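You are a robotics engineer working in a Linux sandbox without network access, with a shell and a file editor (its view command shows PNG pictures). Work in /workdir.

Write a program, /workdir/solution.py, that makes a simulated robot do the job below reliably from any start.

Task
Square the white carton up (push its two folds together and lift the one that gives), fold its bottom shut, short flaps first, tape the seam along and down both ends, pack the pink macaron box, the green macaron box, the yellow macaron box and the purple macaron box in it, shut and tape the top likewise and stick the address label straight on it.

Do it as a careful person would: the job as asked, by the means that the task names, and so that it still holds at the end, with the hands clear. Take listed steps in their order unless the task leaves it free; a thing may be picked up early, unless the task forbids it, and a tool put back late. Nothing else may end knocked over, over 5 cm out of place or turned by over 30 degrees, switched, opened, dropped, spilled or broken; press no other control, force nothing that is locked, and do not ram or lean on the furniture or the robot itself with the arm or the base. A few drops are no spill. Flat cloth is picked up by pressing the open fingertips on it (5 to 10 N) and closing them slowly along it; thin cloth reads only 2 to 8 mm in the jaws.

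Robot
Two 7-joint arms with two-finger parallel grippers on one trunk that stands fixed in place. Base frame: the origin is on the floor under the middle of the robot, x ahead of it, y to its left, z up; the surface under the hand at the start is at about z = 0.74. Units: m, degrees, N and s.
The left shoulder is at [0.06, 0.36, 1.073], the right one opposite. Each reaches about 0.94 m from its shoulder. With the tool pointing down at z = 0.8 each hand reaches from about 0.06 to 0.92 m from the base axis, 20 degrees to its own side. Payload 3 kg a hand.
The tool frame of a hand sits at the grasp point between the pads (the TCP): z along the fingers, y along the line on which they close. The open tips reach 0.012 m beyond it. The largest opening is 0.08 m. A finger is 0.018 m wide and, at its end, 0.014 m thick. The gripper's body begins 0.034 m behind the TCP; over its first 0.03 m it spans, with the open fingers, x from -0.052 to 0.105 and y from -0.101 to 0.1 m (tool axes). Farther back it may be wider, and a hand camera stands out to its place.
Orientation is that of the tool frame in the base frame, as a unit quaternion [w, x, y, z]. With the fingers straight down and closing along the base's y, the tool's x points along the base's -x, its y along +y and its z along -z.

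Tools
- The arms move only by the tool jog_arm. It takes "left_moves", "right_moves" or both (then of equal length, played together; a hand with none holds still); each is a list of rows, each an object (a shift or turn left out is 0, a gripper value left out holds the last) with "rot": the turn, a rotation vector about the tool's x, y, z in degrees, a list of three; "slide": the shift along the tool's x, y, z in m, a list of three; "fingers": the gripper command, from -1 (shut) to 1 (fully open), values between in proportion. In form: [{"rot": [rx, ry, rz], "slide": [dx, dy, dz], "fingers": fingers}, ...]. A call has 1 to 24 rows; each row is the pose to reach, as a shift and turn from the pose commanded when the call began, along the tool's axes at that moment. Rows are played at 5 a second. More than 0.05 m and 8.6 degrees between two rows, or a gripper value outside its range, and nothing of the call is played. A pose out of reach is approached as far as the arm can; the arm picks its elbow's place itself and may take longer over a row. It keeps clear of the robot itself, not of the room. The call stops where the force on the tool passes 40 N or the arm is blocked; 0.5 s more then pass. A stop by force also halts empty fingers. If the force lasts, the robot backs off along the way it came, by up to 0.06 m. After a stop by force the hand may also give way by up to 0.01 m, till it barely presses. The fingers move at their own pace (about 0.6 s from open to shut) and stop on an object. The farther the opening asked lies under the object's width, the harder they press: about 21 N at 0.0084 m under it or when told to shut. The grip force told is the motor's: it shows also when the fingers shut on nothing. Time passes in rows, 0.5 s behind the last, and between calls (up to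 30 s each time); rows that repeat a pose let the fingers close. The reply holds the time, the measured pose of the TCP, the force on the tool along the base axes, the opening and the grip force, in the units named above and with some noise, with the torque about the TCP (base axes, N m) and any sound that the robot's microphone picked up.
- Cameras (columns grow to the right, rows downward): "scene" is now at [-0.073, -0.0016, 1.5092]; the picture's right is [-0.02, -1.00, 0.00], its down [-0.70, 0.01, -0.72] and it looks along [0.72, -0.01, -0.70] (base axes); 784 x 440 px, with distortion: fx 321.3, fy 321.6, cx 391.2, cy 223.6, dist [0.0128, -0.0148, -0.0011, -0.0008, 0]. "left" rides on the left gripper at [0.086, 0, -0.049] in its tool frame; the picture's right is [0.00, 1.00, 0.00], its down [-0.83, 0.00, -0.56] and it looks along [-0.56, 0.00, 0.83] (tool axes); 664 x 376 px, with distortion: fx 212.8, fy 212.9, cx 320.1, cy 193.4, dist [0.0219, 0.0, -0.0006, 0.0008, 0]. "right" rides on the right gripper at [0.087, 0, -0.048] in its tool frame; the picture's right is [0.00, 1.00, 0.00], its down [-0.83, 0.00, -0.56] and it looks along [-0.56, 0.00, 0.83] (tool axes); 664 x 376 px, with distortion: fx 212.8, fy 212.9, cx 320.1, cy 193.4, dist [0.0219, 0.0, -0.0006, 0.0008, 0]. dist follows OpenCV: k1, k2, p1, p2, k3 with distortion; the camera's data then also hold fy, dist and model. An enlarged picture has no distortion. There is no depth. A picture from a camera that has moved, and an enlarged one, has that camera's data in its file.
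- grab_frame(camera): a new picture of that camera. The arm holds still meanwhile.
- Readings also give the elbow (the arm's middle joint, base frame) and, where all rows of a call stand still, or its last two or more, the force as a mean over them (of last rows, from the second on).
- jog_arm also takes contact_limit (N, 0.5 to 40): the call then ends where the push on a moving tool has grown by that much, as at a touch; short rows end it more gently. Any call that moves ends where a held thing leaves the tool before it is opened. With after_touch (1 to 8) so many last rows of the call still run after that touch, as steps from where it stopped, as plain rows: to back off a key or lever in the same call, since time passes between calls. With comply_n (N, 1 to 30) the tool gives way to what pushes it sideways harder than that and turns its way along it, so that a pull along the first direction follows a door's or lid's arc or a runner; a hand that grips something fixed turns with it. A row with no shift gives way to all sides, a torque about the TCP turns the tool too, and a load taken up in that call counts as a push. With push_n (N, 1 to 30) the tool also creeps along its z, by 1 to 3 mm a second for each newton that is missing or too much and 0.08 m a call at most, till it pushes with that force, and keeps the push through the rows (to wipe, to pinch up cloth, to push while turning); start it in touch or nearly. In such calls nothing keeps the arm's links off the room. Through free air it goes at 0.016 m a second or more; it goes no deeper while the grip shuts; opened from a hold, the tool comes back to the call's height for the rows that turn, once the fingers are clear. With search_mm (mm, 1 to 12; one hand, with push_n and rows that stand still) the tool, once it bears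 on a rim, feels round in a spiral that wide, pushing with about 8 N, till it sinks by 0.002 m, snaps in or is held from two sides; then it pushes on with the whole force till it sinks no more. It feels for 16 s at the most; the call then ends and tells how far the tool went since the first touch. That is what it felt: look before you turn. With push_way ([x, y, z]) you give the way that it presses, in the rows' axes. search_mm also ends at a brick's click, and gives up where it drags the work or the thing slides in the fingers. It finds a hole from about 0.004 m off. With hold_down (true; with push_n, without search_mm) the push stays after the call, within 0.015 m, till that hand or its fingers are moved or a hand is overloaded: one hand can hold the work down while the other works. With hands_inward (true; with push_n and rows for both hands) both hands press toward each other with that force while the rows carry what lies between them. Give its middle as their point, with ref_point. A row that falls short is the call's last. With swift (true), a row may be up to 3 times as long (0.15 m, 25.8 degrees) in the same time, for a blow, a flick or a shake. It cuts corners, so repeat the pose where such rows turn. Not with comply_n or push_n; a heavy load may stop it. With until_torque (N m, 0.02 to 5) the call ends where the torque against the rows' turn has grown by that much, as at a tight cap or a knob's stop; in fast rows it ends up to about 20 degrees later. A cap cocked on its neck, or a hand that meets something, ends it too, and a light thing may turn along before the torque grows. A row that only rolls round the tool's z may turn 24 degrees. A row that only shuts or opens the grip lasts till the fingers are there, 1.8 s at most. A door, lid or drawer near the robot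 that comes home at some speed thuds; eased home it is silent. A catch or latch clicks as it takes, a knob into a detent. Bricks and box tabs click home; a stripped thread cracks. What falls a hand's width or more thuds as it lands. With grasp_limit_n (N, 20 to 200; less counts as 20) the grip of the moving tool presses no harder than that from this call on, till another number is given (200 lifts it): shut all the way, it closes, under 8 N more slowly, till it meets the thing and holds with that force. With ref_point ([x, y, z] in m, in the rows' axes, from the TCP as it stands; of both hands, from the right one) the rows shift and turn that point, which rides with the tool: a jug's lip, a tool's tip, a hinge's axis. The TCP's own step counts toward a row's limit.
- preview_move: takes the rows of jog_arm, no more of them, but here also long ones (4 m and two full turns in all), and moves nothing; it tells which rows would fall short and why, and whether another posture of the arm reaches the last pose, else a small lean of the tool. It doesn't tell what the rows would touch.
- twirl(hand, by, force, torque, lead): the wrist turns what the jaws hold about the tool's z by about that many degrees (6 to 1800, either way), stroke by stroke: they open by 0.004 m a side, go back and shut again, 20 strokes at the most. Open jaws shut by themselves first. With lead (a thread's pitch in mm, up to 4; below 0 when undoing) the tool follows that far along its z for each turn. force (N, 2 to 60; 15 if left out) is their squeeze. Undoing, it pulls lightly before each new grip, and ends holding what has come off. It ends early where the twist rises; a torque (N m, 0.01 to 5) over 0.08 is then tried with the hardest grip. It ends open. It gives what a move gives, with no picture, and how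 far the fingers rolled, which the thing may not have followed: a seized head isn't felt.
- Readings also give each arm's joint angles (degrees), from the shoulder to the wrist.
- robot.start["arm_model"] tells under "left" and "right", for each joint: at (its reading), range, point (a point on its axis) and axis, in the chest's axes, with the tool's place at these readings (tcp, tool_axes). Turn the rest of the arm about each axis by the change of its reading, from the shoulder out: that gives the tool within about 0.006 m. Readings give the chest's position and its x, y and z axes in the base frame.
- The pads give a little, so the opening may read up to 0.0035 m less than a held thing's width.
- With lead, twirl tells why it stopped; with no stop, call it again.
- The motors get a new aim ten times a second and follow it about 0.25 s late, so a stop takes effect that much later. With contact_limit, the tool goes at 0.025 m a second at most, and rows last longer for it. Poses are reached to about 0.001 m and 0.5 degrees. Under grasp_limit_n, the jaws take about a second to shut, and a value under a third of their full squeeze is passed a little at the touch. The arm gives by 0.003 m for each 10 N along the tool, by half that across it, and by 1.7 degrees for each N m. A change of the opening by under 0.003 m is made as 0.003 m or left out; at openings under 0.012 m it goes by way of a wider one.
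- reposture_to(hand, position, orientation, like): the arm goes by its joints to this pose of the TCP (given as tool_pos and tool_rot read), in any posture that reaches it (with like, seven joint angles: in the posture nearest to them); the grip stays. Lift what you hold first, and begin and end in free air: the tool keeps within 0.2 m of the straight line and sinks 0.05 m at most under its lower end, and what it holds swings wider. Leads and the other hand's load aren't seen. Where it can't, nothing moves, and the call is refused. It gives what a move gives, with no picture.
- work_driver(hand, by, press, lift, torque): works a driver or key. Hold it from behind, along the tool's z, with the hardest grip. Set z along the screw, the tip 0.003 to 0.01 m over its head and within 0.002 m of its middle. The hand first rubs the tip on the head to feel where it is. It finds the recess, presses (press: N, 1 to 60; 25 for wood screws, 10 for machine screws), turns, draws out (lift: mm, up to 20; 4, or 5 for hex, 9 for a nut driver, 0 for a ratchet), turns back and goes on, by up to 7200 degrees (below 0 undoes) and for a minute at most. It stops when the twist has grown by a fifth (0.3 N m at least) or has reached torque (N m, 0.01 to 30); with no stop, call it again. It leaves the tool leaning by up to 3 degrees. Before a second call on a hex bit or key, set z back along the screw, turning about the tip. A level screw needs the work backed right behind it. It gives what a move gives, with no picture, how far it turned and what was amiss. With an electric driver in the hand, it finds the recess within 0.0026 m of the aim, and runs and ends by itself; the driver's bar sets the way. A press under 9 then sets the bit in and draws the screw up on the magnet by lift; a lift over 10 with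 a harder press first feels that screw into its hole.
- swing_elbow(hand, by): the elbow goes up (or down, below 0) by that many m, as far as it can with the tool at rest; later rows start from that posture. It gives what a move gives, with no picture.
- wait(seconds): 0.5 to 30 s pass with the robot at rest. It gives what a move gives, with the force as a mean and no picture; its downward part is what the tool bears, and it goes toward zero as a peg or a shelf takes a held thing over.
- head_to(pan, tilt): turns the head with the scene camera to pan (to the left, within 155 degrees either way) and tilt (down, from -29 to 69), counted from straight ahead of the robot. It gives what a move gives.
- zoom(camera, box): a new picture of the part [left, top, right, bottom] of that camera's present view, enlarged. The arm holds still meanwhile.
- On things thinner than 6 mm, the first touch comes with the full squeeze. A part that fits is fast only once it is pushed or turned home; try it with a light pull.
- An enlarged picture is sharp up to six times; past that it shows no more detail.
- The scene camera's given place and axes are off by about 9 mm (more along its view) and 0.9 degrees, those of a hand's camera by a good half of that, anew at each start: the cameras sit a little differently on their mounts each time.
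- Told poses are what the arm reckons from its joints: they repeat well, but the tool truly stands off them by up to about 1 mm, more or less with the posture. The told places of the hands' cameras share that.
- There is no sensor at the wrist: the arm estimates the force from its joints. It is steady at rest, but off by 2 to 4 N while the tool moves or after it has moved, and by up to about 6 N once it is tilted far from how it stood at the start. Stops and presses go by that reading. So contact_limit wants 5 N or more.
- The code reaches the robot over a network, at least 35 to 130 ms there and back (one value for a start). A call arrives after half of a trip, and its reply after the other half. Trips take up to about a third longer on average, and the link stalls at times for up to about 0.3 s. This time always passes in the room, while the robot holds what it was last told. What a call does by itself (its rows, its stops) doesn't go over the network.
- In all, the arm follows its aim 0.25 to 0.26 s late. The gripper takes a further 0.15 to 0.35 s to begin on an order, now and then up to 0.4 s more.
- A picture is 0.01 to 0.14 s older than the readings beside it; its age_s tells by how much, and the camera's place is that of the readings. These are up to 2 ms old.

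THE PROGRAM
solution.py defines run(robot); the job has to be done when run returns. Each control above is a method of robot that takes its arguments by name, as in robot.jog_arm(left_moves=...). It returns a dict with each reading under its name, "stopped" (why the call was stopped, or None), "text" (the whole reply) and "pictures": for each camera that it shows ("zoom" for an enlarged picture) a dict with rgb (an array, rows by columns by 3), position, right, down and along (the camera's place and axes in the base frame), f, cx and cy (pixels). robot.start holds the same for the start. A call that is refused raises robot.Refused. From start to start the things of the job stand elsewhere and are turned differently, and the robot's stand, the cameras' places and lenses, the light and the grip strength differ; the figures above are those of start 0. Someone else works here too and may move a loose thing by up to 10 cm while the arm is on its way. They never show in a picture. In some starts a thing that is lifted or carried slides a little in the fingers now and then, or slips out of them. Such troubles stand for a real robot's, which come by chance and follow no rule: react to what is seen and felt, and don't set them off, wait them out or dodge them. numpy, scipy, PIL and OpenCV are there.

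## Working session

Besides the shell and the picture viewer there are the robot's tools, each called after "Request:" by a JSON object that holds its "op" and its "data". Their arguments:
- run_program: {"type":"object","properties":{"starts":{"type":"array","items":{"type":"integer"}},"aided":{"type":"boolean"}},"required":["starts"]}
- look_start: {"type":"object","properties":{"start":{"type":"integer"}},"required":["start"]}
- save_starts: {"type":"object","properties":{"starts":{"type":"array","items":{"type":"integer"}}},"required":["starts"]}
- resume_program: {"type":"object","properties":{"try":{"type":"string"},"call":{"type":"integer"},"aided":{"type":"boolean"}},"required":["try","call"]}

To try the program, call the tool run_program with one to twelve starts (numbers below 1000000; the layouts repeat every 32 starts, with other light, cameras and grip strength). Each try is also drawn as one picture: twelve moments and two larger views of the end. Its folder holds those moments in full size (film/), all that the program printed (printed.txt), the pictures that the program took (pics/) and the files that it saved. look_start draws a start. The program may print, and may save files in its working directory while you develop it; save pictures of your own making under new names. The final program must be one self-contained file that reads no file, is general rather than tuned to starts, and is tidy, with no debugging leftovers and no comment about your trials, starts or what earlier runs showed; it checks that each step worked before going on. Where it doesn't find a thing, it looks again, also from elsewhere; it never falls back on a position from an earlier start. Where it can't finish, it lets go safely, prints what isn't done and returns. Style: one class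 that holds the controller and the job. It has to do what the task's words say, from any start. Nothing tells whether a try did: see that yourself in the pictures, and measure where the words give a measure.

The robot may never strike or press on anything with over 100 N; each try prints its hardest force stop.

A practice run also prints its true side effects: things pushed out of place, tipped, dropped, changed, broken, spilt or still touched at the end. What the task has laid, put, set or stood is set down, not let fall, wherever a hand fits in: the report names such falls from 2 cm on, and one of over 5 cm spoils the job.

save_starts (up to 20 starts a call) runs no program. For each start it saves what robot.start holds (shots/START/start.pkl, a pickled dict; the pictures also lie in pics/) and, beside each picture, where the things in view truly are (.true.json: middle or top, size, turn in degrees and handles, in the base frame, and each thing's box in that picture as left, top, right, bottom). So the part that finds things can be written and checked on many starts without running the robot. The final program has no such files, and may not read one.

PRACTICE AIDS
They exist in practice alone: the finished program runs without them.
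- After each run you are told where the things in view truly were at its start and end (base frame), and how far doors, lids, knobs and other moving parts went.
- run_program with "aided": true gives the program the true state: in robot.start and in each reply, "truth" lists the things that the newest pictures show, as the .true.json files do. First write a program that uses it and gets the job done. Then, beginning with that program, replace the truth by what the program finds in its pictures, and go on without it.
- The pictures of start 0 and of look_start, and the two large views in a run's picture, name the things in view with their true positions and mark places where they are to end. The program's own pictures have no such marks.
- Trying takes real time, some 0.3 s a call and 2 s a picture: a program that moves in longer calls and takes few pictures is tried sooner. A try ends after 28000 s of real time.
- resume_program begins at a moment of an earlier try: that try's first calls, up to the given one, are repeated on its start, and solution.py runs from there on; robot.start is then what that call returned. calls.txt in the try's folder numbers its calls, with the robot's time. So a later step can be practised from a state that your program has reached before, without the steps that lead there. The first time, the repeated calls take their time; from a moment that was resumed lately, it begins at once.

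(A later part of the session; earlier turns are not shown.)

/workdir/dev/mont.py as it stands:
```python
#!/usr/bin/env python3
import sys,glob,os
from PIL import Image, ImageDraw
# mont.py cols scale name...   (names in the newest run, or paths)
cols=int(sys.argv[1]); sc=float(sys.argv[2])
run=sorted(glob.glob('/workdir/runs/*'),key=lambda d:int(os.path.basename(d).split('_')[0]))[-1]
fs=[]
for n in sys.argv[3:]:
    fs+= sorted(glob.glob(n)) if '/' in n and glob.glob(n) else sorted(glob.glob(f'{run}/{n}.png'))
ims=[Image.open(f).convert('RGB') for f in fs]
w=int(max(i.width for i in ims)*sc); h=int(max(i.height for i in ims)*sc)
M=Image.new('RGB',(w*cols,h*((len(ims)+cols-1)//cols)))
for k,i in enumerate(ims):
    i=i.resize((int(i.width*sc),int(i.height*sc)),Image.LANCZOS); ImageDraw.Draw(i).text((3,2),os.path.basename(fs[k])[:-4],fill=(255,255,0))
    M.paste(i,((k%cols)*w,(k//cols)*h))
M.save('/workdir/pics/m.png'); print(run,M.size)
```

Request:
{"op": "run_program", "data": {"starts": [12,44,76,108,140], "aided": true}}

```text
start 12: the program ran to its end; ended at 42 s after 27 calls; force stops 0; side effects: pc carton left bottom is still touched; pc gun is still touched; picture: runs/011_start12/film.png
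truly, at the start (base frame, m): white carton middle [0.64, 0.111, 0.742], turned -92.0 degrees; pink macaron box middle [0.496, 0.338, 0.762], turned 34.0 degrees; white carton inside top [0.59, 0.113, 0.823], turned -92.0 degrees; green macaron box middle [0.671, 0.499, 0.762], turned 156.0 degrees; yellow macaron box middle [0.539, -0.418, 0.762], turned -178.0 degrees; purple macaron box middle [0.859, -0.394, 0.762], turned -66.0 degrees; address label middle [0.703, 0.334, 0.815], turned -100.0 degrees; white carton left bottom flap middle [0.549, 0.15, 0.748], turned to 0.0 degrees (shut 90.0, open 0.0); white carton front bottom flap middle [0.543, 0.115, 0.742], turned to 0.0 degrees (shut 90.0, open 0.0); red tape gun middle [0.608, -0.247, 0.769], turned -2.0 degrees; white carton left wall middle [0.641, 0.146, 0.748], turned to 2.0 degrees (shut 90.0, open 0.0); label feeder middle [0.729, 0.329, 0.777], turned -100.0 degrees; white carton back bottom flap middle [0.538, -0.045, 0.751], turned to 0.0 degrees (shut 90.0, open 0.0); white carton back wall middle [0.634, -0.049, 0.751], turned to 178.0 degrees (shut 90.0, open 0.0); white carton left top flap middle [0.733, 0.143, 0.748], turned to 0.0 degrees (shut 90.0, open 0.0); white carton front top flap middle [0.736, 0.107, 0.742], turned to 0.0 degrees (shut 90.0, open 0.0)
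truly, at the end (base frame, m): white carton middle [0.64, 0.111, 0.742], turned -92.0 degrees; pink macaron box middle [0.496, 0.338, 0.762], turned 34.0 degrees; white carton inside top [0.591, 0.113, 0.823], turned -92.0 degrees; green macaron box middle [0.671, 0.499, 0.762], turned 156.0 degrees; yellow macaron box middle [0.539, -0.418, 0.762], turned -178.0 degrees; purple macaron box middle [0.859, -0.394, 0.762], turned -66.0 degrees; address label middle [0.703, 0.334, 0.815], turned -100.0 degrees; white carton left bottom flap middle [0.549, 0.15, 0.748], turned to 0.3 degrees (shut 90.0, open 0.0); white carton front bottom flap middle [0.544, 0.115, 0.742], turned to 0.0 degrees (shut 90.0, open 0.0); red tape gun middle [0.697, -0.059, 0.839], turned -180.0 degrees; white carton left wall middle [0.642, 0.146, 0.748], turned to 2.0 degrees (shut 90.0, open 0.0); white carton back top flap middle [0.73, -0.053, 0.751], turned to 0.4 degrees (shut 90.0, open 0.0); white carton back wall middle [0.634, -0.049, 0.751], turned to 178.0 degrees (shut 90.0, open 0.0); white carton left top flap middle [0.734, 0.142, 0.748], turned to 0.0 degrees (shut 90.0, open 0.0); white carton front top flap middle [0.737, 0.107, 0.742], turned to 0.0 degrees (shut 90.0, open 0.0); white carton back bottom flap middle [0.538, -0.045, 0.751], turned to 0.0 degrees (shut 90.0, open 0.0)
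truly, parts that move: white carton left bottom flap turns from 90 (shut) to 0 (open) degrees: 0 at the start, 0 to 0.3 on the way, 0.3 at the end; white carton front bottom flap turns from 90 (shut) to 0 (open) degrees: 0 at the start, 0 to 0.1 on the way, 0 at the end; white carton left wall turns from 90 (shut) to 0 (open) degrees: 2 at the start, 2 to 2 on the way, 2 at the end; white carton back bottom flap turns from 90 (shut) to 0 (open) degrees: 0 at the start, 0 to 0 on the way, 0 at the end; white carton back wall turns from 90 (shut) to 0 (open) degrees: 178 at the start, 178 to 178 on the way, 178 at the end; white carton left top flap turns from 90 (shut) to 0 (open) degrees: 0 at the start, 0 to 0 on the way, 0 at the end; white carton front top flap turns from 90 (shut) to 0 (open) degrees: 0 at the start, 0 to 0 on the way, 0 at the end; white carton back top flap turns from 90 (shut) to 0 (open) degrees: 0 at the start, 0 to 0.5 on the way, 0.4 at the end

start 44: the program crashed; ended at 25 s after 15 calls; force stops 0; side effects: pc carton left bottom is still touched; pc gun is still touched; picture: runs/011_start44/film.png
truly, at the start (base frame, m): white carton middle [0.64, 0.111, 0.742], turned -92.0 degrees; pink macaron box middle [0.496, 0.338, 0.762], turned 34.0 degrees; white carton inside top [0.59, 0.113, 0.823], turned -92.0 degrees; green macaron box middle [0.671, 0.499, 0.762], turned 156.0 degrees; yellow macaron box middle [0.539, -0.418, 0.762], turned -178.0 degrees; purple macaron box middle [0.859, -0.394, 0.762], turned -66.0 degrees; address label middle [0.703, 0.334, 0.815], turned -100.0 degrees; red tape gun middle [0.608, -0.247, 0.769], turned -2.0 degrees; white carton back wall middle [0.634,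 -0.049, 0.751], turned to 178.0 degrees (shut 90.0, open 0.0); white carton right bottom flap middle [0.54, -0.08, 0.745], turned to -0.0 degrees (shut 90.0, open 0.0); white carton back bottom flap middle [0.538, -0.045, 0.751], turned to 0.0 degrees (shut 90.0, open 0.0); white carton back top flap middle [0.73, -0.052, 0.751], turned to 0.0 degrees (shut 90.0, open 0.0); label feeder middle [0.729, 0.329, 0.777], turned -100.0 degrees; white carton front bottom flap middle [0.543, 0.115, 0.742], turned to 0.0 degrees (shut 90.0, open 0.0); white carton left bottom flap middle [0.549, 0.15, 0.748], turned to 0.0 degrees (shut 90.0, open 0.0); white carton front top flap middle [0.736, 0.107, 0.742], turned to 0.0 degrees (shut 90.0, open 0.0)
truly, at the end (base frame, m): white carton middle [0.64, 0.11, 0.742], turned -92.0 degrees; pink macaron box middle [0.496, 0.338, 0.762], turned 34.0 degrees; white carton inside top [0.591, 0.112, 0.823], turned -92.0 degrees; green macaron box middle [0.671, 0.499, 0.762], turned 156.0 degrees; yellow macaron box middle [0.539, -0.418, 0.762], turned -178.0 degrees; purple macaron box middle [0.859, -0.394, 0.762], turned -66.0 degrees; address label middle [0.703, 0.334, 0.815], turned -100.0 degrees; white carton left bottom flap middle [0.549, 0.149, 0.748], turned to 0.3 degrees (shut 90.0, open 0.0); white carton front bottom flap middle [0.544, 0.114, 0.742], turned to 0.0 degrees (shut 90.0, open 0.0); red tape gun middle [0.663, -0.212, 0.916], turned -18.0 degrees; white carton left wall middle [0.642, 0.146, 0.748], turned to 2.0 degrees (shut 90.0, open 0.0); white carton left top flap middle [0.734, 0.142, 0.748], turned to 0.0 degrees (shut 90.0, open 0.0); white carton front top flap middle [0.737, 0.107, 0.742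], turned to -0.0 degrees (shut 90.0, open 0.0); white carton back bottom flap middle [0.538, -0.046, 0.751], turned to 0.0 degrees (shut 90.0, open 0.0); white carton back wall middle [0.634, -0.049, 0.751], turned to 178.0 degrees (shut 90.0, open 0.0); label feeder middle [0.729, 0.329, 0.777], turned -100.0 degrees
truly, parts that move: white carton back wall turns from 90 (shut) to 0 (open) degrees: 178 at the start, 178 to 178 on the way, 178 at the end; white carton right bottom flap turns from 90 (shut) to 0 (open) degrees: -0 at the start, -0 to -0 on the way, -0 at the end; white carton back bottom flap turns from 90 (shut) to 0 (open) degrees: 0 at the start, 0 to 0 on the way, 0 at the end; white carton back top flap turns from 90 (shut) to 0 (open) degrees: 0 at the start, 0 to 0 on the way, 0 at the end; white carton front bottom flap turns from 90 (shut) to 0 (open) degrees: 0 at the start, 0 to 0 on the way, 0 at the end; white carton left bottom flap turns from 90 (shut) to 0 (open) degrees: 0 at the start, 0 to 0.3 on the way, 0.3 at the end; white carton front top flap turns from 90 (shut) to 0 (open) degrees: 0 at the start, 0 to 0 on the way, -0 at the end; white carton left wall turns from 90 (shut) to 0 (open) degrees: 2 at the start, 2 to 2 on the way, 2 at the end
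Traceback (most recent call last):
  File "solution.py", line 231, in run
    if var<2: gun_test(b,[0,35][var])
              ~~~~~~~~^^^^^^^^^^^^^^^
  File "solution.py", line 175, in gun_test
    b.go(R,*hand(r,G),contact_limit=6,v=.03); b.st('touch'); print(b.last['right_torque'])
    ~~~~^^^^^^^^^^^^^^^^^^^^^^^^^^^^^^^^^^^^
  File "solution.py", line 92, in go
    return s.path(**{h: [(p, M, g)]}, **k)
           ~~~~~~^^^^^^^^^^^^^^^^^^^^^^^^^
  File "solution.py", line 77, in path
    rep = s.call('jog_arm', **args, **opt)
  File "solution.py", line 46, in call
    return s.note(getattr(s.r, name)(**k))
                  ~~~~~~~~~~~~~~~~~~^^^^^
Refused: row 1 steps farther than a row can; nothing moved

start 76: the program ran to its end; ended at 51 s after 28 calls; force stops 0; side effects: none; picture: runs/011_start76/film.png
truly, at the start (base frame, m): white carton middle [0.64, 0.111, 0.742], turned -92.0 degrees; pink macaron box middle [0.496, 0.338, 0.762], turned 35.0 degrees; white carton inside top [0.59, 0.113, 0.823], turned -92.0 degrees; green macaron box middle [0.671, 0.5, 0.762], turned 156.0 degrees; yellow macaron box middle [0.539, -0.418, 0.762], turned -178.0 degrees; purple macaron box middle [0.86, -0.393, 0.762], turned -66.0 degrees; address label middle [0.703, 0.334, 0.815], turned -100.0 degrees; white carton right bottom flap middle [0.54, -0.08, 0.745], turned to -0.0 degrees (shut 90.0, open 0.0); white carton back bottom flap middle [0.538, -0.045, 0.751], turned to 0.0 degrees (shut 90.0, open 0.0); white carton back wall middle [0.634, -0.048, 0.751], turned to 178.0 degrees (shut 90.0, open 0.0); red tape gun middle [0.608, -0.247, 0.769], turned -2.0 degrees; white carton back top flap middle [0.73, -0.052, 0.751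], turned to 0.0 degrees (shut 90.0, open 0.0); white carton front bottom flap middle [0.543, 0.115, 0.742], turned to 0.0 degrees (shut 90.0, open 0.0); label feeder middle [0.729, 0.329, 0.777], turned -100.0 degrees; white carton left bottom flap middle [0.549, 0.15, 0.748], turned to 0.0 degrees (shut 90.0, open 0.0); white carton left wall middle [0.641, 0.146, 0.748], turned to 2.0 degrees (shut 90.0, open 0.0)
truly, at the end (base frame, m): white carton middle [0.481, 0.084, 0.876], turned -114.0 degrees; pink macaron box middle [0.496, 0.338, 0.762], turned 35.0 degrees; white carton inside top [0.556, 0.05, 0.926], turned -114.0 degrees; green macaron box middle [0.671, 0.5, 0.762], turned 156.0 degrees; yellow macaron box middle [0.539, -0.418, 0.762], turned -178.0 degrees; purple macaron box middle [0.86, -0.393, 0.762], turned -66.0 degrees; address label middle [0.703, 0.334, 0.815], turned -100.0 degrees; white carton right bottom flap middle [0.504, -0.062, 0.969], turned to -0.0 degrees (shut 90.0, open 0.0); white carton left bottom flap middle [0.602, 0.15, 0.969], turned to 0.0 degrees (shut 90.0, open 0.0); white carton front bottom flap middle [0.481, 0.084, 0.973], turned to 0.1 degrees (shut 90.0, open 0.0); white carton back bottom flap middle [0.624, 0.004, 0.973], turned to -0.0 degrees (shut 90.0, open 0.0); white carton right wall middle [0.504, -0.062, 0.876], turned to 85.1 degrees (shut 90.0, open 0.0); white carton left wall middle [0.602, 0.15, 0.876], turned to 85.1 degrees (shut 90.0, open 0.0); white carton back wall middle [0.624, 0.004, 0.876], turned to 94.9 degrees (shut 90.0, open 0.0); white carton right top flap middle [0.504, -0.062, 0.784], turned to 0.1 degrees (shut 90.0, open 0.0); white carton left top flap middle [0.602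, 0.15, 0.784], turned to 0.0 degrees (shut 90.0, open 0.0)
truly, parts that move: white carton right bottom flap turns from 90 (shut) to 0 (open) degrees: -0 at the start, -0 to -0 on the way, -0 at the end; white carton back bottom flap turns from 90 (shut) to 0 (open) degrees: 0 at the start, 0 to 0 on the way, -0 at the end; white carton back wall turns from 90 (shut) to 0 (open) degrees: 178 at the start, 60.3 to 178 on the way, 94.9 at the end; white carton back top flap turns from 90 (shut) to 0 (open) degrees: 0 at the start, 0 to 0 on the way, 0 at the end; white carton front bottom flap turns from 90 (shut) to 0 (open) degrees: 0 at the start, 0 to 0.1 on the way, 0.1 at the end; white carton left bottom flap turns from 90 (shut) to 0 (open) degrees: 0 at the start, 0 to 0 on the way, 0 at the end; white carton left wall turns from 90 (shut) to 0 (open) degrees: 2 at the start, 2 to 119.7 on the way, 85.1 at the end; white carton left top flap turns from 90 (shut) to 0 (open) degrees: 0 at the start, 0 to 0 on the way, 0 at the end

start 108: the program ran to its end; ended at 77 s after 28 calls; force stops 0; side effects: none; picture: runs/011_start108/film.png
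truly, at the start (base frame, m): pink macaron box middle [0.496, 0.338, 0.762], turned 35.0 degrees; white carton inside top [0.59, 0.113, 0.823], turned -92.0 degrees; green macaron box middle [0.671, 0.5, 0.762], turned 156.0 degrees; yellow macaron box middle [0.539, -0.418, 0.762], turned -178.0 degrees; purple macaron box middle [0.86, -0.393, 0.762], turned -66.0 degrees; address label middle [0.703, 0.334, 0.815], turned -100.0 degrees; white carton left bottom flap middle [0.549, 0.15, 0.748], turned to 0.0 degrees (shut 90.0, open 0.0); white carton front bottom flap middle [0.543, 0.115, 0.742], turned to 0.0 degrees (shut 90.0, open 0.0); white carton left wall middle [0.641, 0.146, 0.748], turned to 2.0 degrees (shut 90.0, open 0.0); red tape gun middle [0.608, -0.247, 0.769], turned -2.0 degrees; label feeder middle [0.729, 0.329, 0.777], turned -100.0 degrees; white carton back wall middle [0.634, -0.048, 0.751], turned to 178.0 degrees (shut 90.0, open 0.0); white carton back top flap middle [0.73, -0.052, 0.751], turned to 0.0 degrees (shut 90.0, open 0.0); white carton left top flap middle [0.733, 0.143, 0.748], turned to 0.0 degrees (shut 90.0, open 0.0); white carton front top flap middle [0.736, 0.108, 0.742], turned to 0.0 degrees (shut 90.0, open 0.0); white carton right bottom flap middle [0.54, -0.08, 0.745], turned to -0.0 degrees (shut 90.0, open 0.0)
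truly, at the end (base frame, m): white carton middle [0.48, 0.082, 0.876], turned -115.0 degrees; pink macaron box middle [0.496, 0.338, 0.762], turned 35.0 degrees; white carton inside top [0.554, 0.048, 0.926], turned -115.0 degrees; green macaron box middle [0.671, 0.5, 0.762], turned 156.0 degrees; yellow macaron box middle [0.539, -0.418, 0.762], turned -178.0 degrees; purple macaron box middle [0.86, -0.393, 0.762], turned -66.0 degrees; address label middle [0.703, 0.334, 0.815], turned -100.0 degrees; white carton right bottom flap middle [0.503, -0.061, 0.969], turned to 0.0 degrees (shut 90.0, open 0.0); white carton left bottom flap middle [0.603, 0.15, 0.969], turned to 0.0 degrees (shut 90.0, open 0.0); white carton front bottom flap middle [0.48, 0.082, 0.973], turned to 0.1 degrees (shut 90.0, open 0.0); white carton back bottom flap middle [0.626, 0.007, 0.973], turned to 0.0 degrees (shut 90.0, open 0.0); white carton right wall middle [0.503, -0.061, 0.876], turned to 87.6 degrees (shut 90.0, open 0.0); white carton left wall middle [0.603, 0.15, 0.876], turned to 87.6 degrees (shut 90.0, open 0.0); white carton back wall middle [0.626, 0.007, 0.876], turned to 92.4 degrees (shut 90.0, open 0.0); white carton right top flap middle [0.503, -0.061, 0.784], turned to -0.0 degrees (shut 90.0, open 0.0); white carton left top flap middle [0.603, 0.15, 0.784], turned to 0.0 degrees (shut 90.0, open 0.0)
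truly, parts that move: white carton left bottom flap turns from 90 (shut) to 0 (open) degrees: 0 at the start, 0 to 0 on the way, 0 at the end; white carton front bottom flap turns from 90 (shut) to 0 (open) degrees: 0 at the start, 0 to 0.1 on the way, 0.1 at the end; white carton left wall turns from 90 (shut) to 0 (open) degrees: 2 at the start, 2 to 121.6 on the way, 87.6 at the end; white carton back wall turns from 90 (shut) to 0 (open) degrees: 178 at the start, 58.4 to 178 on the way, 92.4 at the end; white carton back top flap turns from 90 (shut) to 0 (open) degrees: 0 at the start, 0 to 0 on the way, 0 at the end; white carton left top flap turns from 90 (shut) to 0 (open) degrees: 0 at the start, 0 to 0 on the way, 0 at the end; white carton front top flap turns from 90 (shut) to 0 (open) degrees: 0 at the start, 0 to 0 on the way, 0 at the end; white carton right bottom flap turns from 90 (shut) to 0 (open) degrees: -0 at the start, -0 to -0 on the way, 0 at the end

start 140: the program ran to its end; ended at 58 s after 31 calls; force stops 0; side effects: none; picture: runs/011_start140/film.png
truly, at the start (base frame, m): white carton middle [0.64, 0.111, 0.742], turned -92.0 degrees; pink macaron box middle [0.496, 0.338, 0.762], turned 35.0 degrees; white carton inside top [0.59, 0.113, 0.823], turned -92.0 degrees; green macaron box middle [0.671, 0.5, 0.762], turned 156.0 degrees; yellow macaron box middle [0.539, -0.418, 0.762], turned -178.0 degrees; purple macaron box middle [0.86, -0.393, 0.762], turned -66.0 degrees; address label middle [0.703, 0.334, 0.815], turned -100.0 degrees; red tape gun middle [0.608, -0.247, 0.769], turned -2.0 degrees; white carton back wall middle [0.634, -0.048, 0.751], turned to 178.0 degrees (shut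 90.0, open 0.0); white carton back top flap middle [0.73, -0.052, 0.751], turned to 0.0 degrees (shut 90.0, open 0.0); label feeder middle [0.729, 0.329, 0.777], turned -100.0 degrees; white carton right bottom flap middle [0.54, -0.08, 0.745], turned to -0.0 degrees (shut 90.0, open 0.0); white carton back bottom flap middle [0.538, -0.045, 0.751], turned to 0.0 degrees (shut 90.0, open 0.0); white carton left bottom flap middle [0.549, 0.15, 0.748], turned to 0.0 degrees (shut 90.0, open 0.0); white carton left wall middle [0.641, 0.146, 0.748], turned to 2.0 degrees (shut 90.0, open 0.0); white carton front bottom flap middle [0.543, 0.115, 0.742], turned to 0.0 degrees (shut 90.0, open 0.0)
truly, at the end (base frame, m): white carton middle [0.486, 0.106, 0.876], turned -136.0 degrees; pink macaron box middle [0.496, 0.338, 0.762], turned 35.0 degrees; white carton inside top [0.542, 0.047, 0.926], turned -136.0 degrees; green macaron box middle [0.671, 0.5, 0.762], turned 156.0 degrees; yellow macaron box middle [0.539, -0.418, 0.762], turned -178.0 degrees; purple macaron box middle [0.86, -0.393, 0.762], turned -66.0 degrees; address label middle [0.703, 0.334, 0.815], turned -100.0 degrees; white carton right bottom flap middle [0.464, -0.027, 0.969], turned to -0.0 degrees (shut 90.0, open 0.0); white carton front bottom flap middle [0.486, 0.106, 0.973], turned to 0.1 degrees (shut 90.0, open 0.0); white carton left bottom flap middle [0.633, 0.134, 0.969], turned to 0.0 degrees (shut 90.0, open 0.0); white carton back bottom flap middle [0.612, 0.002, 0.973], turned to -0.0 degrees (shut 90.0, open 0.0); white carton right wall middle [0.464, -0.027, 0.876], turned to 97.0 degrees (shut 90.0, open 0.0); white carton left wall middle [0.633, 0.134, 0.876],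 turned to 97.0 degrees (shut 90.0, open 0.0); white carton back wall middle [0.612, 0.002, 0.876], turned to 83.0 degrees (shut 90.0, open 0.0); white carton right top flap middle [0.464, -0.027, 0.784], turned to -0.0 degrees (shut 90.0, open 0.0); white carton left top flap middle [0.633, 0.134, 0.784], turned to 0.0 degrees (shut 90.0, open 0.0)
truly, parts that move: white carton back wall turns from 90 (shut) to 0 (open) degrees: 178 at the start, 48.1 to 178 on the way, 83 at the end; white carton back top flap turns from 90 (shut) to 0 (open) degrees: 0 at the start, 0 to 0.1 on the way, 0.1 at the end; white carton right bottom flap turns from 90 (shut) to 0 (open) degrees: -0 at the start, -0 to -0 on the way, -0 at the end; white carton back bottom flap turns from 90 (shut) to 0 (open) degrees: 0 at the start, 0 to 0 on the way, -0 at the end; white carton left bottom flap turns from 90 (shut) to 0 (open) degrees: 0 at the start, 0 to 0 on the way, 0 at the end; white carton left wall turns from 90 (shut) to 0 (open) degrees: 2 at the start, 2 to 131.9 on the way, 97 at the end; white carton front bottom flap turns from 90 (shut) to 0 (open) degrees: 0 at the start, 0 to 0.1 on the way, 0.1 at the end; white carton left top flap turns from 90 (shut) to 0 (open) degrees: 0 at the start, 0 to 0 on the way, 0 at the end
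```

```bash
cd /workdir; for s in 12 44; do cat runs/011_start$s/log.txt | cut -c1-230; done; cat runs/011_start76/log.txt | cut -c1-200; grep -o 'lw=[0-9.]*' runs/011_start108/log.txt | tr '\n' ' '; grep -o 'lw=[0-9.]*' runs/011_start140/log.txt | tr '\n' ' '; dev/mont.py 3 0.66 runs/011_start12/g?.png runs/011_start44/g?.png
```

```text
L press #2 t=5/7 L p[0.5597 0.1696 0.7614] F[-2.9 -2.7  6.4] o0.0000 R p[ 0.5431 -0.2062  1.0797] F[-0.3  0.5 -0.5] o0.0800 
above #4 t=8/13 L p[0.5597 0.1696 0.7614] F[-3.1 -2.7  7.1] o0.0000 R p[ 0.5668 -0.2624  0.888 ] F[0.4 0.8 0.7] o0.0500 
grip #6 t=12/20 L p[0.5597 0.1696 0.7614] F[-3.2 -2.5  7.5] o0.0000 R p[ 0.5667 -0.2619  0.7681] F[0.5 1.2 1.3] o0.0219 
35.2
lift #8 t=15/31 L p[0.5598 0.1696 0.7614] F[-3.1 -2.5  7.2] o0.0000 R p[ 0.5673 -0.2625  0.8677] F[ 2.   0.9 -4.6] o0.0219 
[-0.24, 0.3, 0.01]
{'name': 'red tape gun', 'centre': [0.609, -0.246, 0.869], 'size': [0.307, 0.125, 0.058], 'yaw': -2.0, 'tilt': 0, 'foot_top_z': [0.839, 0.898], 'handles': [[0.515, -0.261, 0.869]]}
over #11 t=22/51 L p[0.5601 0.1695 0.7614] F[-4.1 -0.5  8.2] o0.0000 R p[ 0.7737 -0.0588  0.9817] F[ 1.  -0.5 -7. ] o0.0219 
[-6.  53.3 21.7 76.9 80.8 73.6 52.2] [0.06, -0.12, -0.15]
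{'name': 'red tape gun', 'centre': [0.791, -0.06, 0.941], 'size': [0.307, 0.125, 0.058], 'yaw': -119.0, 'tilt': 90, 'foot_top_z': [0.787, 1.094], 'handles': [[0.774, -0.059, 1.034]]}
   STOP: stopped in row 8 (right hand): the force on the tool changed by as much as was asked; the commanded 
touch #13 t=25/59 L p[0.5601 0.1695 0.7616] F[-2.  -1.3  1.5] o0.0000 R p[ 0.7733 -0.0589  0.9468] F[ 1.2 -0.5 -5.8] o0.0219 
[-0.06, 0.02, -0.19]
roller [ 0.7393 -0.0599  0.7653]
press #14 t=26/61 L p[0.5601 0.1695 0.7617] F[-2.  -1.4  1.7] o0.0000 R p[ 0.7738 -0.0589  0.9466] F[ 1.7 -0.8 -1.1] o0.0219 
[-0.07, 0.09, -0.18]
{'name': 'red tape gun', 'centre': [0.791, -0.06, 0.906], 'size': [0.307, 0.125, 0.058], 'yaw': -148.0, 'tilt': 90, 'foot_top_z': [0.752, 1.059], 'handles': [[0.774, -0.06, 0.999]]}
roll #16 t=28/68 L p[0.5602 0.1692 0.7623] F[-1.1 -1.4  3.2] o0.0000 R p[ 0.7235 -0.0586  0.9469] F[3.6 0.4 1.6] o0.0219 
[0.24, 0.11, -0.17]
roll #17 t=30/73 L p[0.5602 0.1692 0.7623] F[-1.3 -1.8  3.4] o0.0000 R p[ 0.6734 -0.0587  0.9467] F[3.  0.5 0.9] o0.0219 
[0.4, 0.38, -0.01]
roll #18 t=31/77 L p[0.5602 0.1692 0.7624] F[-1.4 -1.4  3.5] o0.0000 R p[ 0.624  -0.0588  0.9467] F[ 4.6 -0.7  3.2] o0.0219 
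[0.18, 0.09, -0.05]
{'name': 'red tape gun', 'centre': [0.641, -0.06, 0.906], 'size': [0.307, 0.125, 0.058], 'yaw': 136.0, 'tilt': 90, 'foot_top_z': [0.752, 1.06], 'handles': [[0.624, -0.06, 0.999]]} ['white carton', 'pink macaron box', 'white carton
tilt15 #20 t=33/84 L p[0.5602 0.1692 0.7622] F[-1.6 -1.4  2.7] o0.0000 R p[ 0.6692 -0.0587  0.9305] F[0.6 0.3 0.8] o0.0219 
[0.13, 0.53, -0.03]
tilt30 #21 t=35/89 L p[0.5601 0.1692 0.7621] F[-2.1 -1.8  0.9] o0.0000 R p[ 0.7093 -0.0588  0.9038] F[ 1.6 -0.2 -2. ] o0.0219 
[-0.01, 0.48, -0.07]
tilt38 #22 t=36/93 L p[0.5602 0.1692 0.7621] F[-2.6 -1.7  1.2] o0.0000 R p[ 0.7281 -0.0593  0.8856] F[ 1.6 -0.1 -1. ] o0.0219 
[-0.03, 0.61, 0.01]
{'name': 'red tape gun', 'centre': [0.716, -0.06, 0.843], 'size': [0.307, 0.125, 0.058], 'yaw': 180.0, 'tilt': 90, 'foot_top_z': [0.684, 1.002], 'handles': [[0.761, -0.06, 0.927]]}
lift #24 t=39/100 L p[0.5602 0.1692 0.7615] F[-1.7 -1.6 -0.3] o0.0000 R p[ 0.7081 -0.0592  0.9148] F[ 1.9  0.1 -8.1] o0.0219 
[0.24, -0.2, -0.17]
lift2 #26 t=42/109 L p[0.5603 0.1692 0.7615] F[-2.3 -1.6  0.5] o0.0000 R p[ 0.7243 -0.0584  0.8744] F[ 0.8  1.2 -6.7] o0.0219 
[0.12, -0.27, -0.17]
{'name': 'red tape gun', 'centre': [0.697, -0.059, 0.839], 'size': [0.307, 0.125, 0.058], 'yaw': -180.0, 'tilt': 90, 'foot_top_z': [0.708, 0.97], 'handles': [[0.77, -0.059, 0.901]]} ['white carton', 'pink macaron box', 'white cart
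L press #2 t=5/5 L p[0.5607 0.1696 0.7617] F[-3.   1.   8.2] o0.0000 R p[ 0.6158 -0.1722  1.0171] F[ 0.8 -1.3  1. ] o0.0800 
above #5 t=12/20 L p[0.5609 0.1694 0.7617] F[-1.6  0.4  8.6] o0.0000 R p[ 0.558  -0.2619  0.8885] F[ 1.1 -1.7  2.6] o0.0499 
grip #7 t=16/27 L p[0.5609 0.1694 0.7617] F[-0.5  0.   7.7] o0.0000 R p[ 0.5575 -0.2618  0.7695] F[-1.2  0.1  7.5] o0.0218 
42.9
lift #9 t=20/38 L p[0.561  0.1694 0.7617] F[-1.5  0.4  8.6] o0.0000 R p[ 0.5576 -0.2618  0.8682] F[ 0.4 -0.5 -2.2] o0.0218 
[0.01, 0.29, -0.14]
{'name': 'red tape gun', 'centre': [0.609, -0.246, 0.872], 'size': [0.307, 0.125, 0.058], 'yaw': -2.0, 'tilt': 6, 'foot_top_z': [0.826, 0.918], 'handles': [[0.515, -0.261, 0.861]]}
   SHORT right 0.2357 90.6 [ -0.4  28.8  20.6  99.9 163.3 -32.7  51.1] right hand out of reach, approached as far as the arm can: row 5 (row 5: joint 5, 6 at its end (1 is at the shoulder); short by 0.006 m and 2.0 degrees)
over #12 t=24/49 L p[0.561  0.1692 0.7617] F[-1.8 -0.4  8.7] o0.0000 R p[ 0.609  -0.2134  0.925 ] F[-0.8 -1.5 -0.8] o0.0218 
[ -0.3  28.8  20.5  99.9 163.3 -32.6  51. ] [-0.01, 0.35, -0.14]
{'name': 'red tape gun', 'centre': [0.662, -0.213, 0.916], 'size': [0.307, 0.125, 0.058], 'yaw': -18.0, 'tilt': 18, 'foot_top_z': [0.842, 0.991], 'handles': [[0.569, -0.201, 0.932]]}
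   SHORT right 0.1419 56.7 [ -0.5  29.   20.7  99.6 163.8 -32.6  51.2] right hand out of reach, approached as far as the arm can: row 1 (row 1: joint 5, 6 at its end (1 is at the shoulder); short by 0.005 m and 2.0 degrees)
down #5 t=10/16 L p[0.5237 0.2657 0.754 ] F[1.1 1.7 0.2] o0.0252 R p[ 0.5092 -0.1629  0.7542] F[ 1.4  1.4 -0.7] o0.0249 
arc #7 t=15/28 L p[0.5234 0.2348 0.8557] F[ 2.3 11.1  3.6] o0.0252 R p[ 0.509  -0.1501  0.7529] F[ -1.8 -14.8   7.6] o0.0246 
    C[0.543, 0.122, 0.792] yaw-92 tilt26 bbf=0.0 btf=0.0 bw=151.9 fbf=0.1 in[0.492, 0.088, 0.866] lbf=0.0 ltf=0.0 lw=28.1 rbf=-0.0
air #8 t=19/36 L p[0.5223 0.2048 0.9626] F[0.5 3.7 0.2] o0.0252 R p[ 0.5109 -0.102   0.9625] F[ 0.  -2.3 -0.4] o0.0249 
    C[0.539, 0.096, 0.889] yaw-94 tilt34 bbf=0.0 btf=0.0 bw=89.4 fbf=0.1 ftf=0.1 in[0.491, 0.052, 0.959] lbf=0.0 ltf=0.0 lw=90.6 rbf=-0.0
pitch30 #9 t=21/40 L p[0.5233 0.2059 0.9625] F[1.8 1.7 0.2] o0.0252 R p[ 0.5127 -0.1021  0.9623] F[ 0.2 -1.7 -1.5] o0.0249 
    C[0.502, 0.098, 0.889] yaw-112 tilt45 bbf=0.0 btf=0.0 bw=90.0 fbf=0.1 ftf=0.1 in[0.494, 0.053, 0.973] lbf=0.0 ltf=0.0 lw=90.0 rbf=-0.0
[-16.5  13.3  25.7 120.1  23.8  74.9 -86.9] [ -9.5  14.7  29.9 120.1  29.4  67.4 -76.8]
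pitch60 #10 t=23/44 L p[0.5236 0.2053 0.9615] F[ 0.7 -0.8 -0.6] o0.0252 R p[ 0.5132 -0.1023  0.9615] F[-0.9 -3.5 -2. ] o0.0249 
    C[0.468, 0.098, 0.907] yaw-123 tilt67 bbf=0.0 btf=0.0 bw=89.8 fbf=0.1 ftf=0.1 in[0.503, 0.052, 0.982] lbf=0.0 ltf=0.0 lw=90.2 rbf=-0.0
[-14.8  32.7  23.7  99.2  21.9 103.7 -70.9] [ -9.7  32.9  28.  101.3  29.4  94.8 -63. ]
pitch75 #11 t=24/47 L p[0.5243 0.2053 0.961 ] F[0.1 1.5 1.8] o0.0252 R p[ 0.513  -0.1017  0.9608] F[-0.3 -3.7 -0.2] o0.0249 
    C[0.456, 0.099, 0.921] yaw-125 tilt80 bbf=0.0 btf=0.0 bw=89.8 fbf=0.1 ftf=0.1 in[0.51, 0.051, 0.984] lbf=0.0 ltf=0.0 lw=90.2 rbf=-0.0
[-13.9  42.3  23.   89.7  24.3 116.5 -62.3] [ -9.7  41.9  27.6  93.4  32.4 106.3 -55. ]
pitch90 #12 t=25/49 L p[0.5245 0.2048 0.9605] F[ 1.3 -1.1 -0.1] o0.0252 R p[ 0.5132 -0.1018  0.9601] F[-0.7 -6.1 -1.1] o0.0249 
    C[0.449, 0.098, 0.938] yaw-125 tilt93 bbf=0.0 btf=0.0 bw=90.2 fbf=0.1 ftf=0.1 in[0.518, 0.05, 0.984] lbf=0.0 ltf=0.0 lw=89.8 rbf=-0.0
[-13.5  50.8  22.3  82.7  29.3 127.3 -52.4] [-10.   50.1  27.6  87.6  37.2 115.8 -46.3]
set #14 t=28/55 L p[0.5382 0.205  0.9015] F[0.9 0.5 4.8] o0.0252 R p[ 0.5267 -0.1024  0.9004] F[-0.5 -4.5 -1. ] o0.0249 
    C[0.466, 0.097, 0.876] yaw-124 tilt90 bbf=0.0 bw=91.6 fbf=0.1 in[0.533, 0.051, 0.926] lbf=0.0 ltf=0.0 lw=88.4 rbf=-0.0 rtf=0.1 rw=88.4
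bend100 #15 t=29/57 L p[0.5379 0.1934 0.9014] F[ 0.2 -0.5  2.8] o0.0252 R p[ 0.5279 -0.09    0.9007] F[ 0.7 -5.9 -1.7] o0.0249 
    C[0.461, 0.089, 0.876] yaw-127 tilt90 bbf=0.0 bw=81.3 fbf=0.1 in[0.526, 0.04, 0.926] lbf=0.0 ltf=0.0 lw=98.7 rbf=-0.0 rtf=0.1 rw=98.7
bend110 #16 t=30/59 L p[0.5368 0.1806 0.9013] F[ 2.2 -0.5  1.7] o0.0252 R p[ 0.528  -0.0775  0.9013] F[ 1.  -4.9 -1.4] o0.0249 
    C[0.475, 0.067, 0.877] yaw-119 tilt90 bbf=-0.0 bw=75.9 fbf=0.1 in[0.546, 0.027, 0.926] lbf=0.0 ltf=0.0 lw=104.1 rbf=-0.0 rtf=0.1 rw=104.1
bend120 #17 t=30/61 L p[0.535  0.1671 0.9011] F[ 1.  -0.7 -0.2] o0.0252 R p[ 0.5284 -0.064   0.9006] F[-1.2 -3.9 -0.8] o0.0249 
    C[0.463, 0.059, 0.876] yaw-126 tilt90 bbf=-0.0 bw=60.3 fbf=0.1 in[0.53, 0.012, 0.926] lbf=0.0 ltf=0.0 lw=119.7 rbf=-0.0 rtf=0.1 rw=119.7
 #19 t=32/66 L p[0.5349 0.1673 0.9011] F[ 0.8 -0.9  0.4] o0.0252 R p[ 0.5284 -0.064   0.9008] F[-1.2 -3.3 -0.8] o0.0249 
    C[0.463, 0.059, 0.876] yaw-126 tilt90 bbf=-0.0 bw=60.4 fbf=0.1 in[0.53, 0.012, 0.926] lbf=0.0 ltf=0.0 lw=119.6 rbf=-0.0 rtf=0.1 rw=119.6
 #20 t=34/69 L p[0.5349 0.1673 0.9011] F[ 0.9 -0.9  0.5] o0.0252 R p[ 0.5284 -0.064   0.9008] F[-1.1 -3.3 -0.8] o0.0249 
    C[0.463, 0.059, 0.876] yaw-126 tilt90 bbf=-0.0 bw=60.4 fbf=0.1 in[0.53, 0.012, 0.926] lbf=0.0 ltf=0.0 lw=119.6 rbf=-0.0 rtf=0.1 rw=119.6
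 #21 t=35/72 L p[0.5349 0.1673 0.9011] F[ 0.9 -0.8  0.5] o0.0252 R p[ 0.5284 -0.064   0.9008] F[-1.2 -3.2 -0.8] o0.0249 
    C[0.463, 0.059, 0.876] yaw-126 tilt90 bbf=-0.0 bw=60.4 fbf=0.1 in[0.53, 0.012, 0.926] lbf=0.0 ltf=0.0 lw=119.6 rbf=-0.0 rtf=0.1 rw=119.6
back105 #22 t=37/74 L p[0.5374 0.187  0.901 ] F[ 0.3 -0.8  3.1] o0.0252 R p[ 0.5277 -0.0833  0.9013] F[-0.9 -3.2 -1.5] o0.0249 
    C[0.476, 0.072, 0.876] yaw-118 tilt90 bbf=-0.0 bw=81.5 fbf=0.1 in[0.548, 0.034, 0.926] lbf=0.0 ltf=0.0 lw=98.5 rbf=-0.0 rtf=0.1 rw=98.5
back90 #23 t=38/77 L p[0.5385 0.2045 0.9008] F[ 1.5 -3.   1.6] o0.0252 R p[ 0.5272 -0.1014  0.9007] F[ 0.3 -2.7 -0.8] o0.0249 
    C[0.481, 0.084, 0.876] yaw-114 tilt90 bbf=-0.0 bw=94.9 fbf=0.1 in[0.556, 0.05, 0.926] lbf=0.0 ltf=0.0 lw=85.1 rbf=-0.0 rtf=0.1 rw=85.1
back75 #24 t=39/79 L p[0.5393 0.2213 0.9011] F[ 0.4 -2.8  3.7] o0.0252 R p[ 0.5268 -0.1185  0.9008] F[ 1.  -3.1 -0.7] o0.0249 
    C[0.481, 0.084, 0.876] yaw-114 tilt90 bbf=-0.0 bw=94.9 fbf=0.1 in[0.556, 0.05, 0.926] lbf=0.0 ltf=0.0 lw=85.1 rbf=-0.0 rtf=0.1 rw=85.1
back60 #25 t=40/80 L p[0.5393 0.234  0.9008] F[-0.3 -1.   1.2] o0.0252 R p[ 0.526  -0.131   0.9005] F[-0.5 -2.8 -1.5] o0.0249 
    C[0.481, 0.084, 0.876] yaw-114 tilt90 bbf=-0.0 bw=94.9 fbf=0.1 in[0.556, 0.05, 0.926] lbf=0.0 ltf=0.0 lw=85.1 rbf=-0.0 rtf=0.1 rw=85.1
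    C[0.481, 0.084, 0.876] yaw-114 tilt90 bbf=-0.0 bw=94.9 fbf=0.1 in[0.556, 0.05, 0.926] lbf=0.0 ltf=0.0 lw=85.1 rbf=-0.0 rtf=0.1 rw=85.1
    C[0.481, 0.084, 0.876] yaw-114 tilt90 bbf=-0.0 bw=94.9 fbf=0.1 in[0.556, 0.05, 0.926] lbf=0.0 ltf=0.0 lw=85.1 rbf=-0.0 rtf=0.1 rw=85.1
lw=28.2 lw=91.5 lw=90.9 lw=90.8 lw=90.8 lw=90.6 lw=90.5 lw=100.6 lw=105.6 lw=121.5 lw=120.5 lw=120.5 lw=120.5 lw=99.5 lw=87.6 lw=87.6 lw=87.6 lw=87.6 lw=87.6 lw=28.3 lw=90.9 lw=90.4 lw=90.4 lw=90.7 lw=90.4 lw=90.5 lw=100.4 lw=104.7 lw=120.4 lw=129.6 lw=131.9 lw=131.7 lw=131.7 lw=131.7 lw=120.2 lw=108.5 lw=97.0 lw=97.0 lw=97.0 lw=97.0 lw=97.0 /workdir/runs/011_start76 (1551, 876)
```

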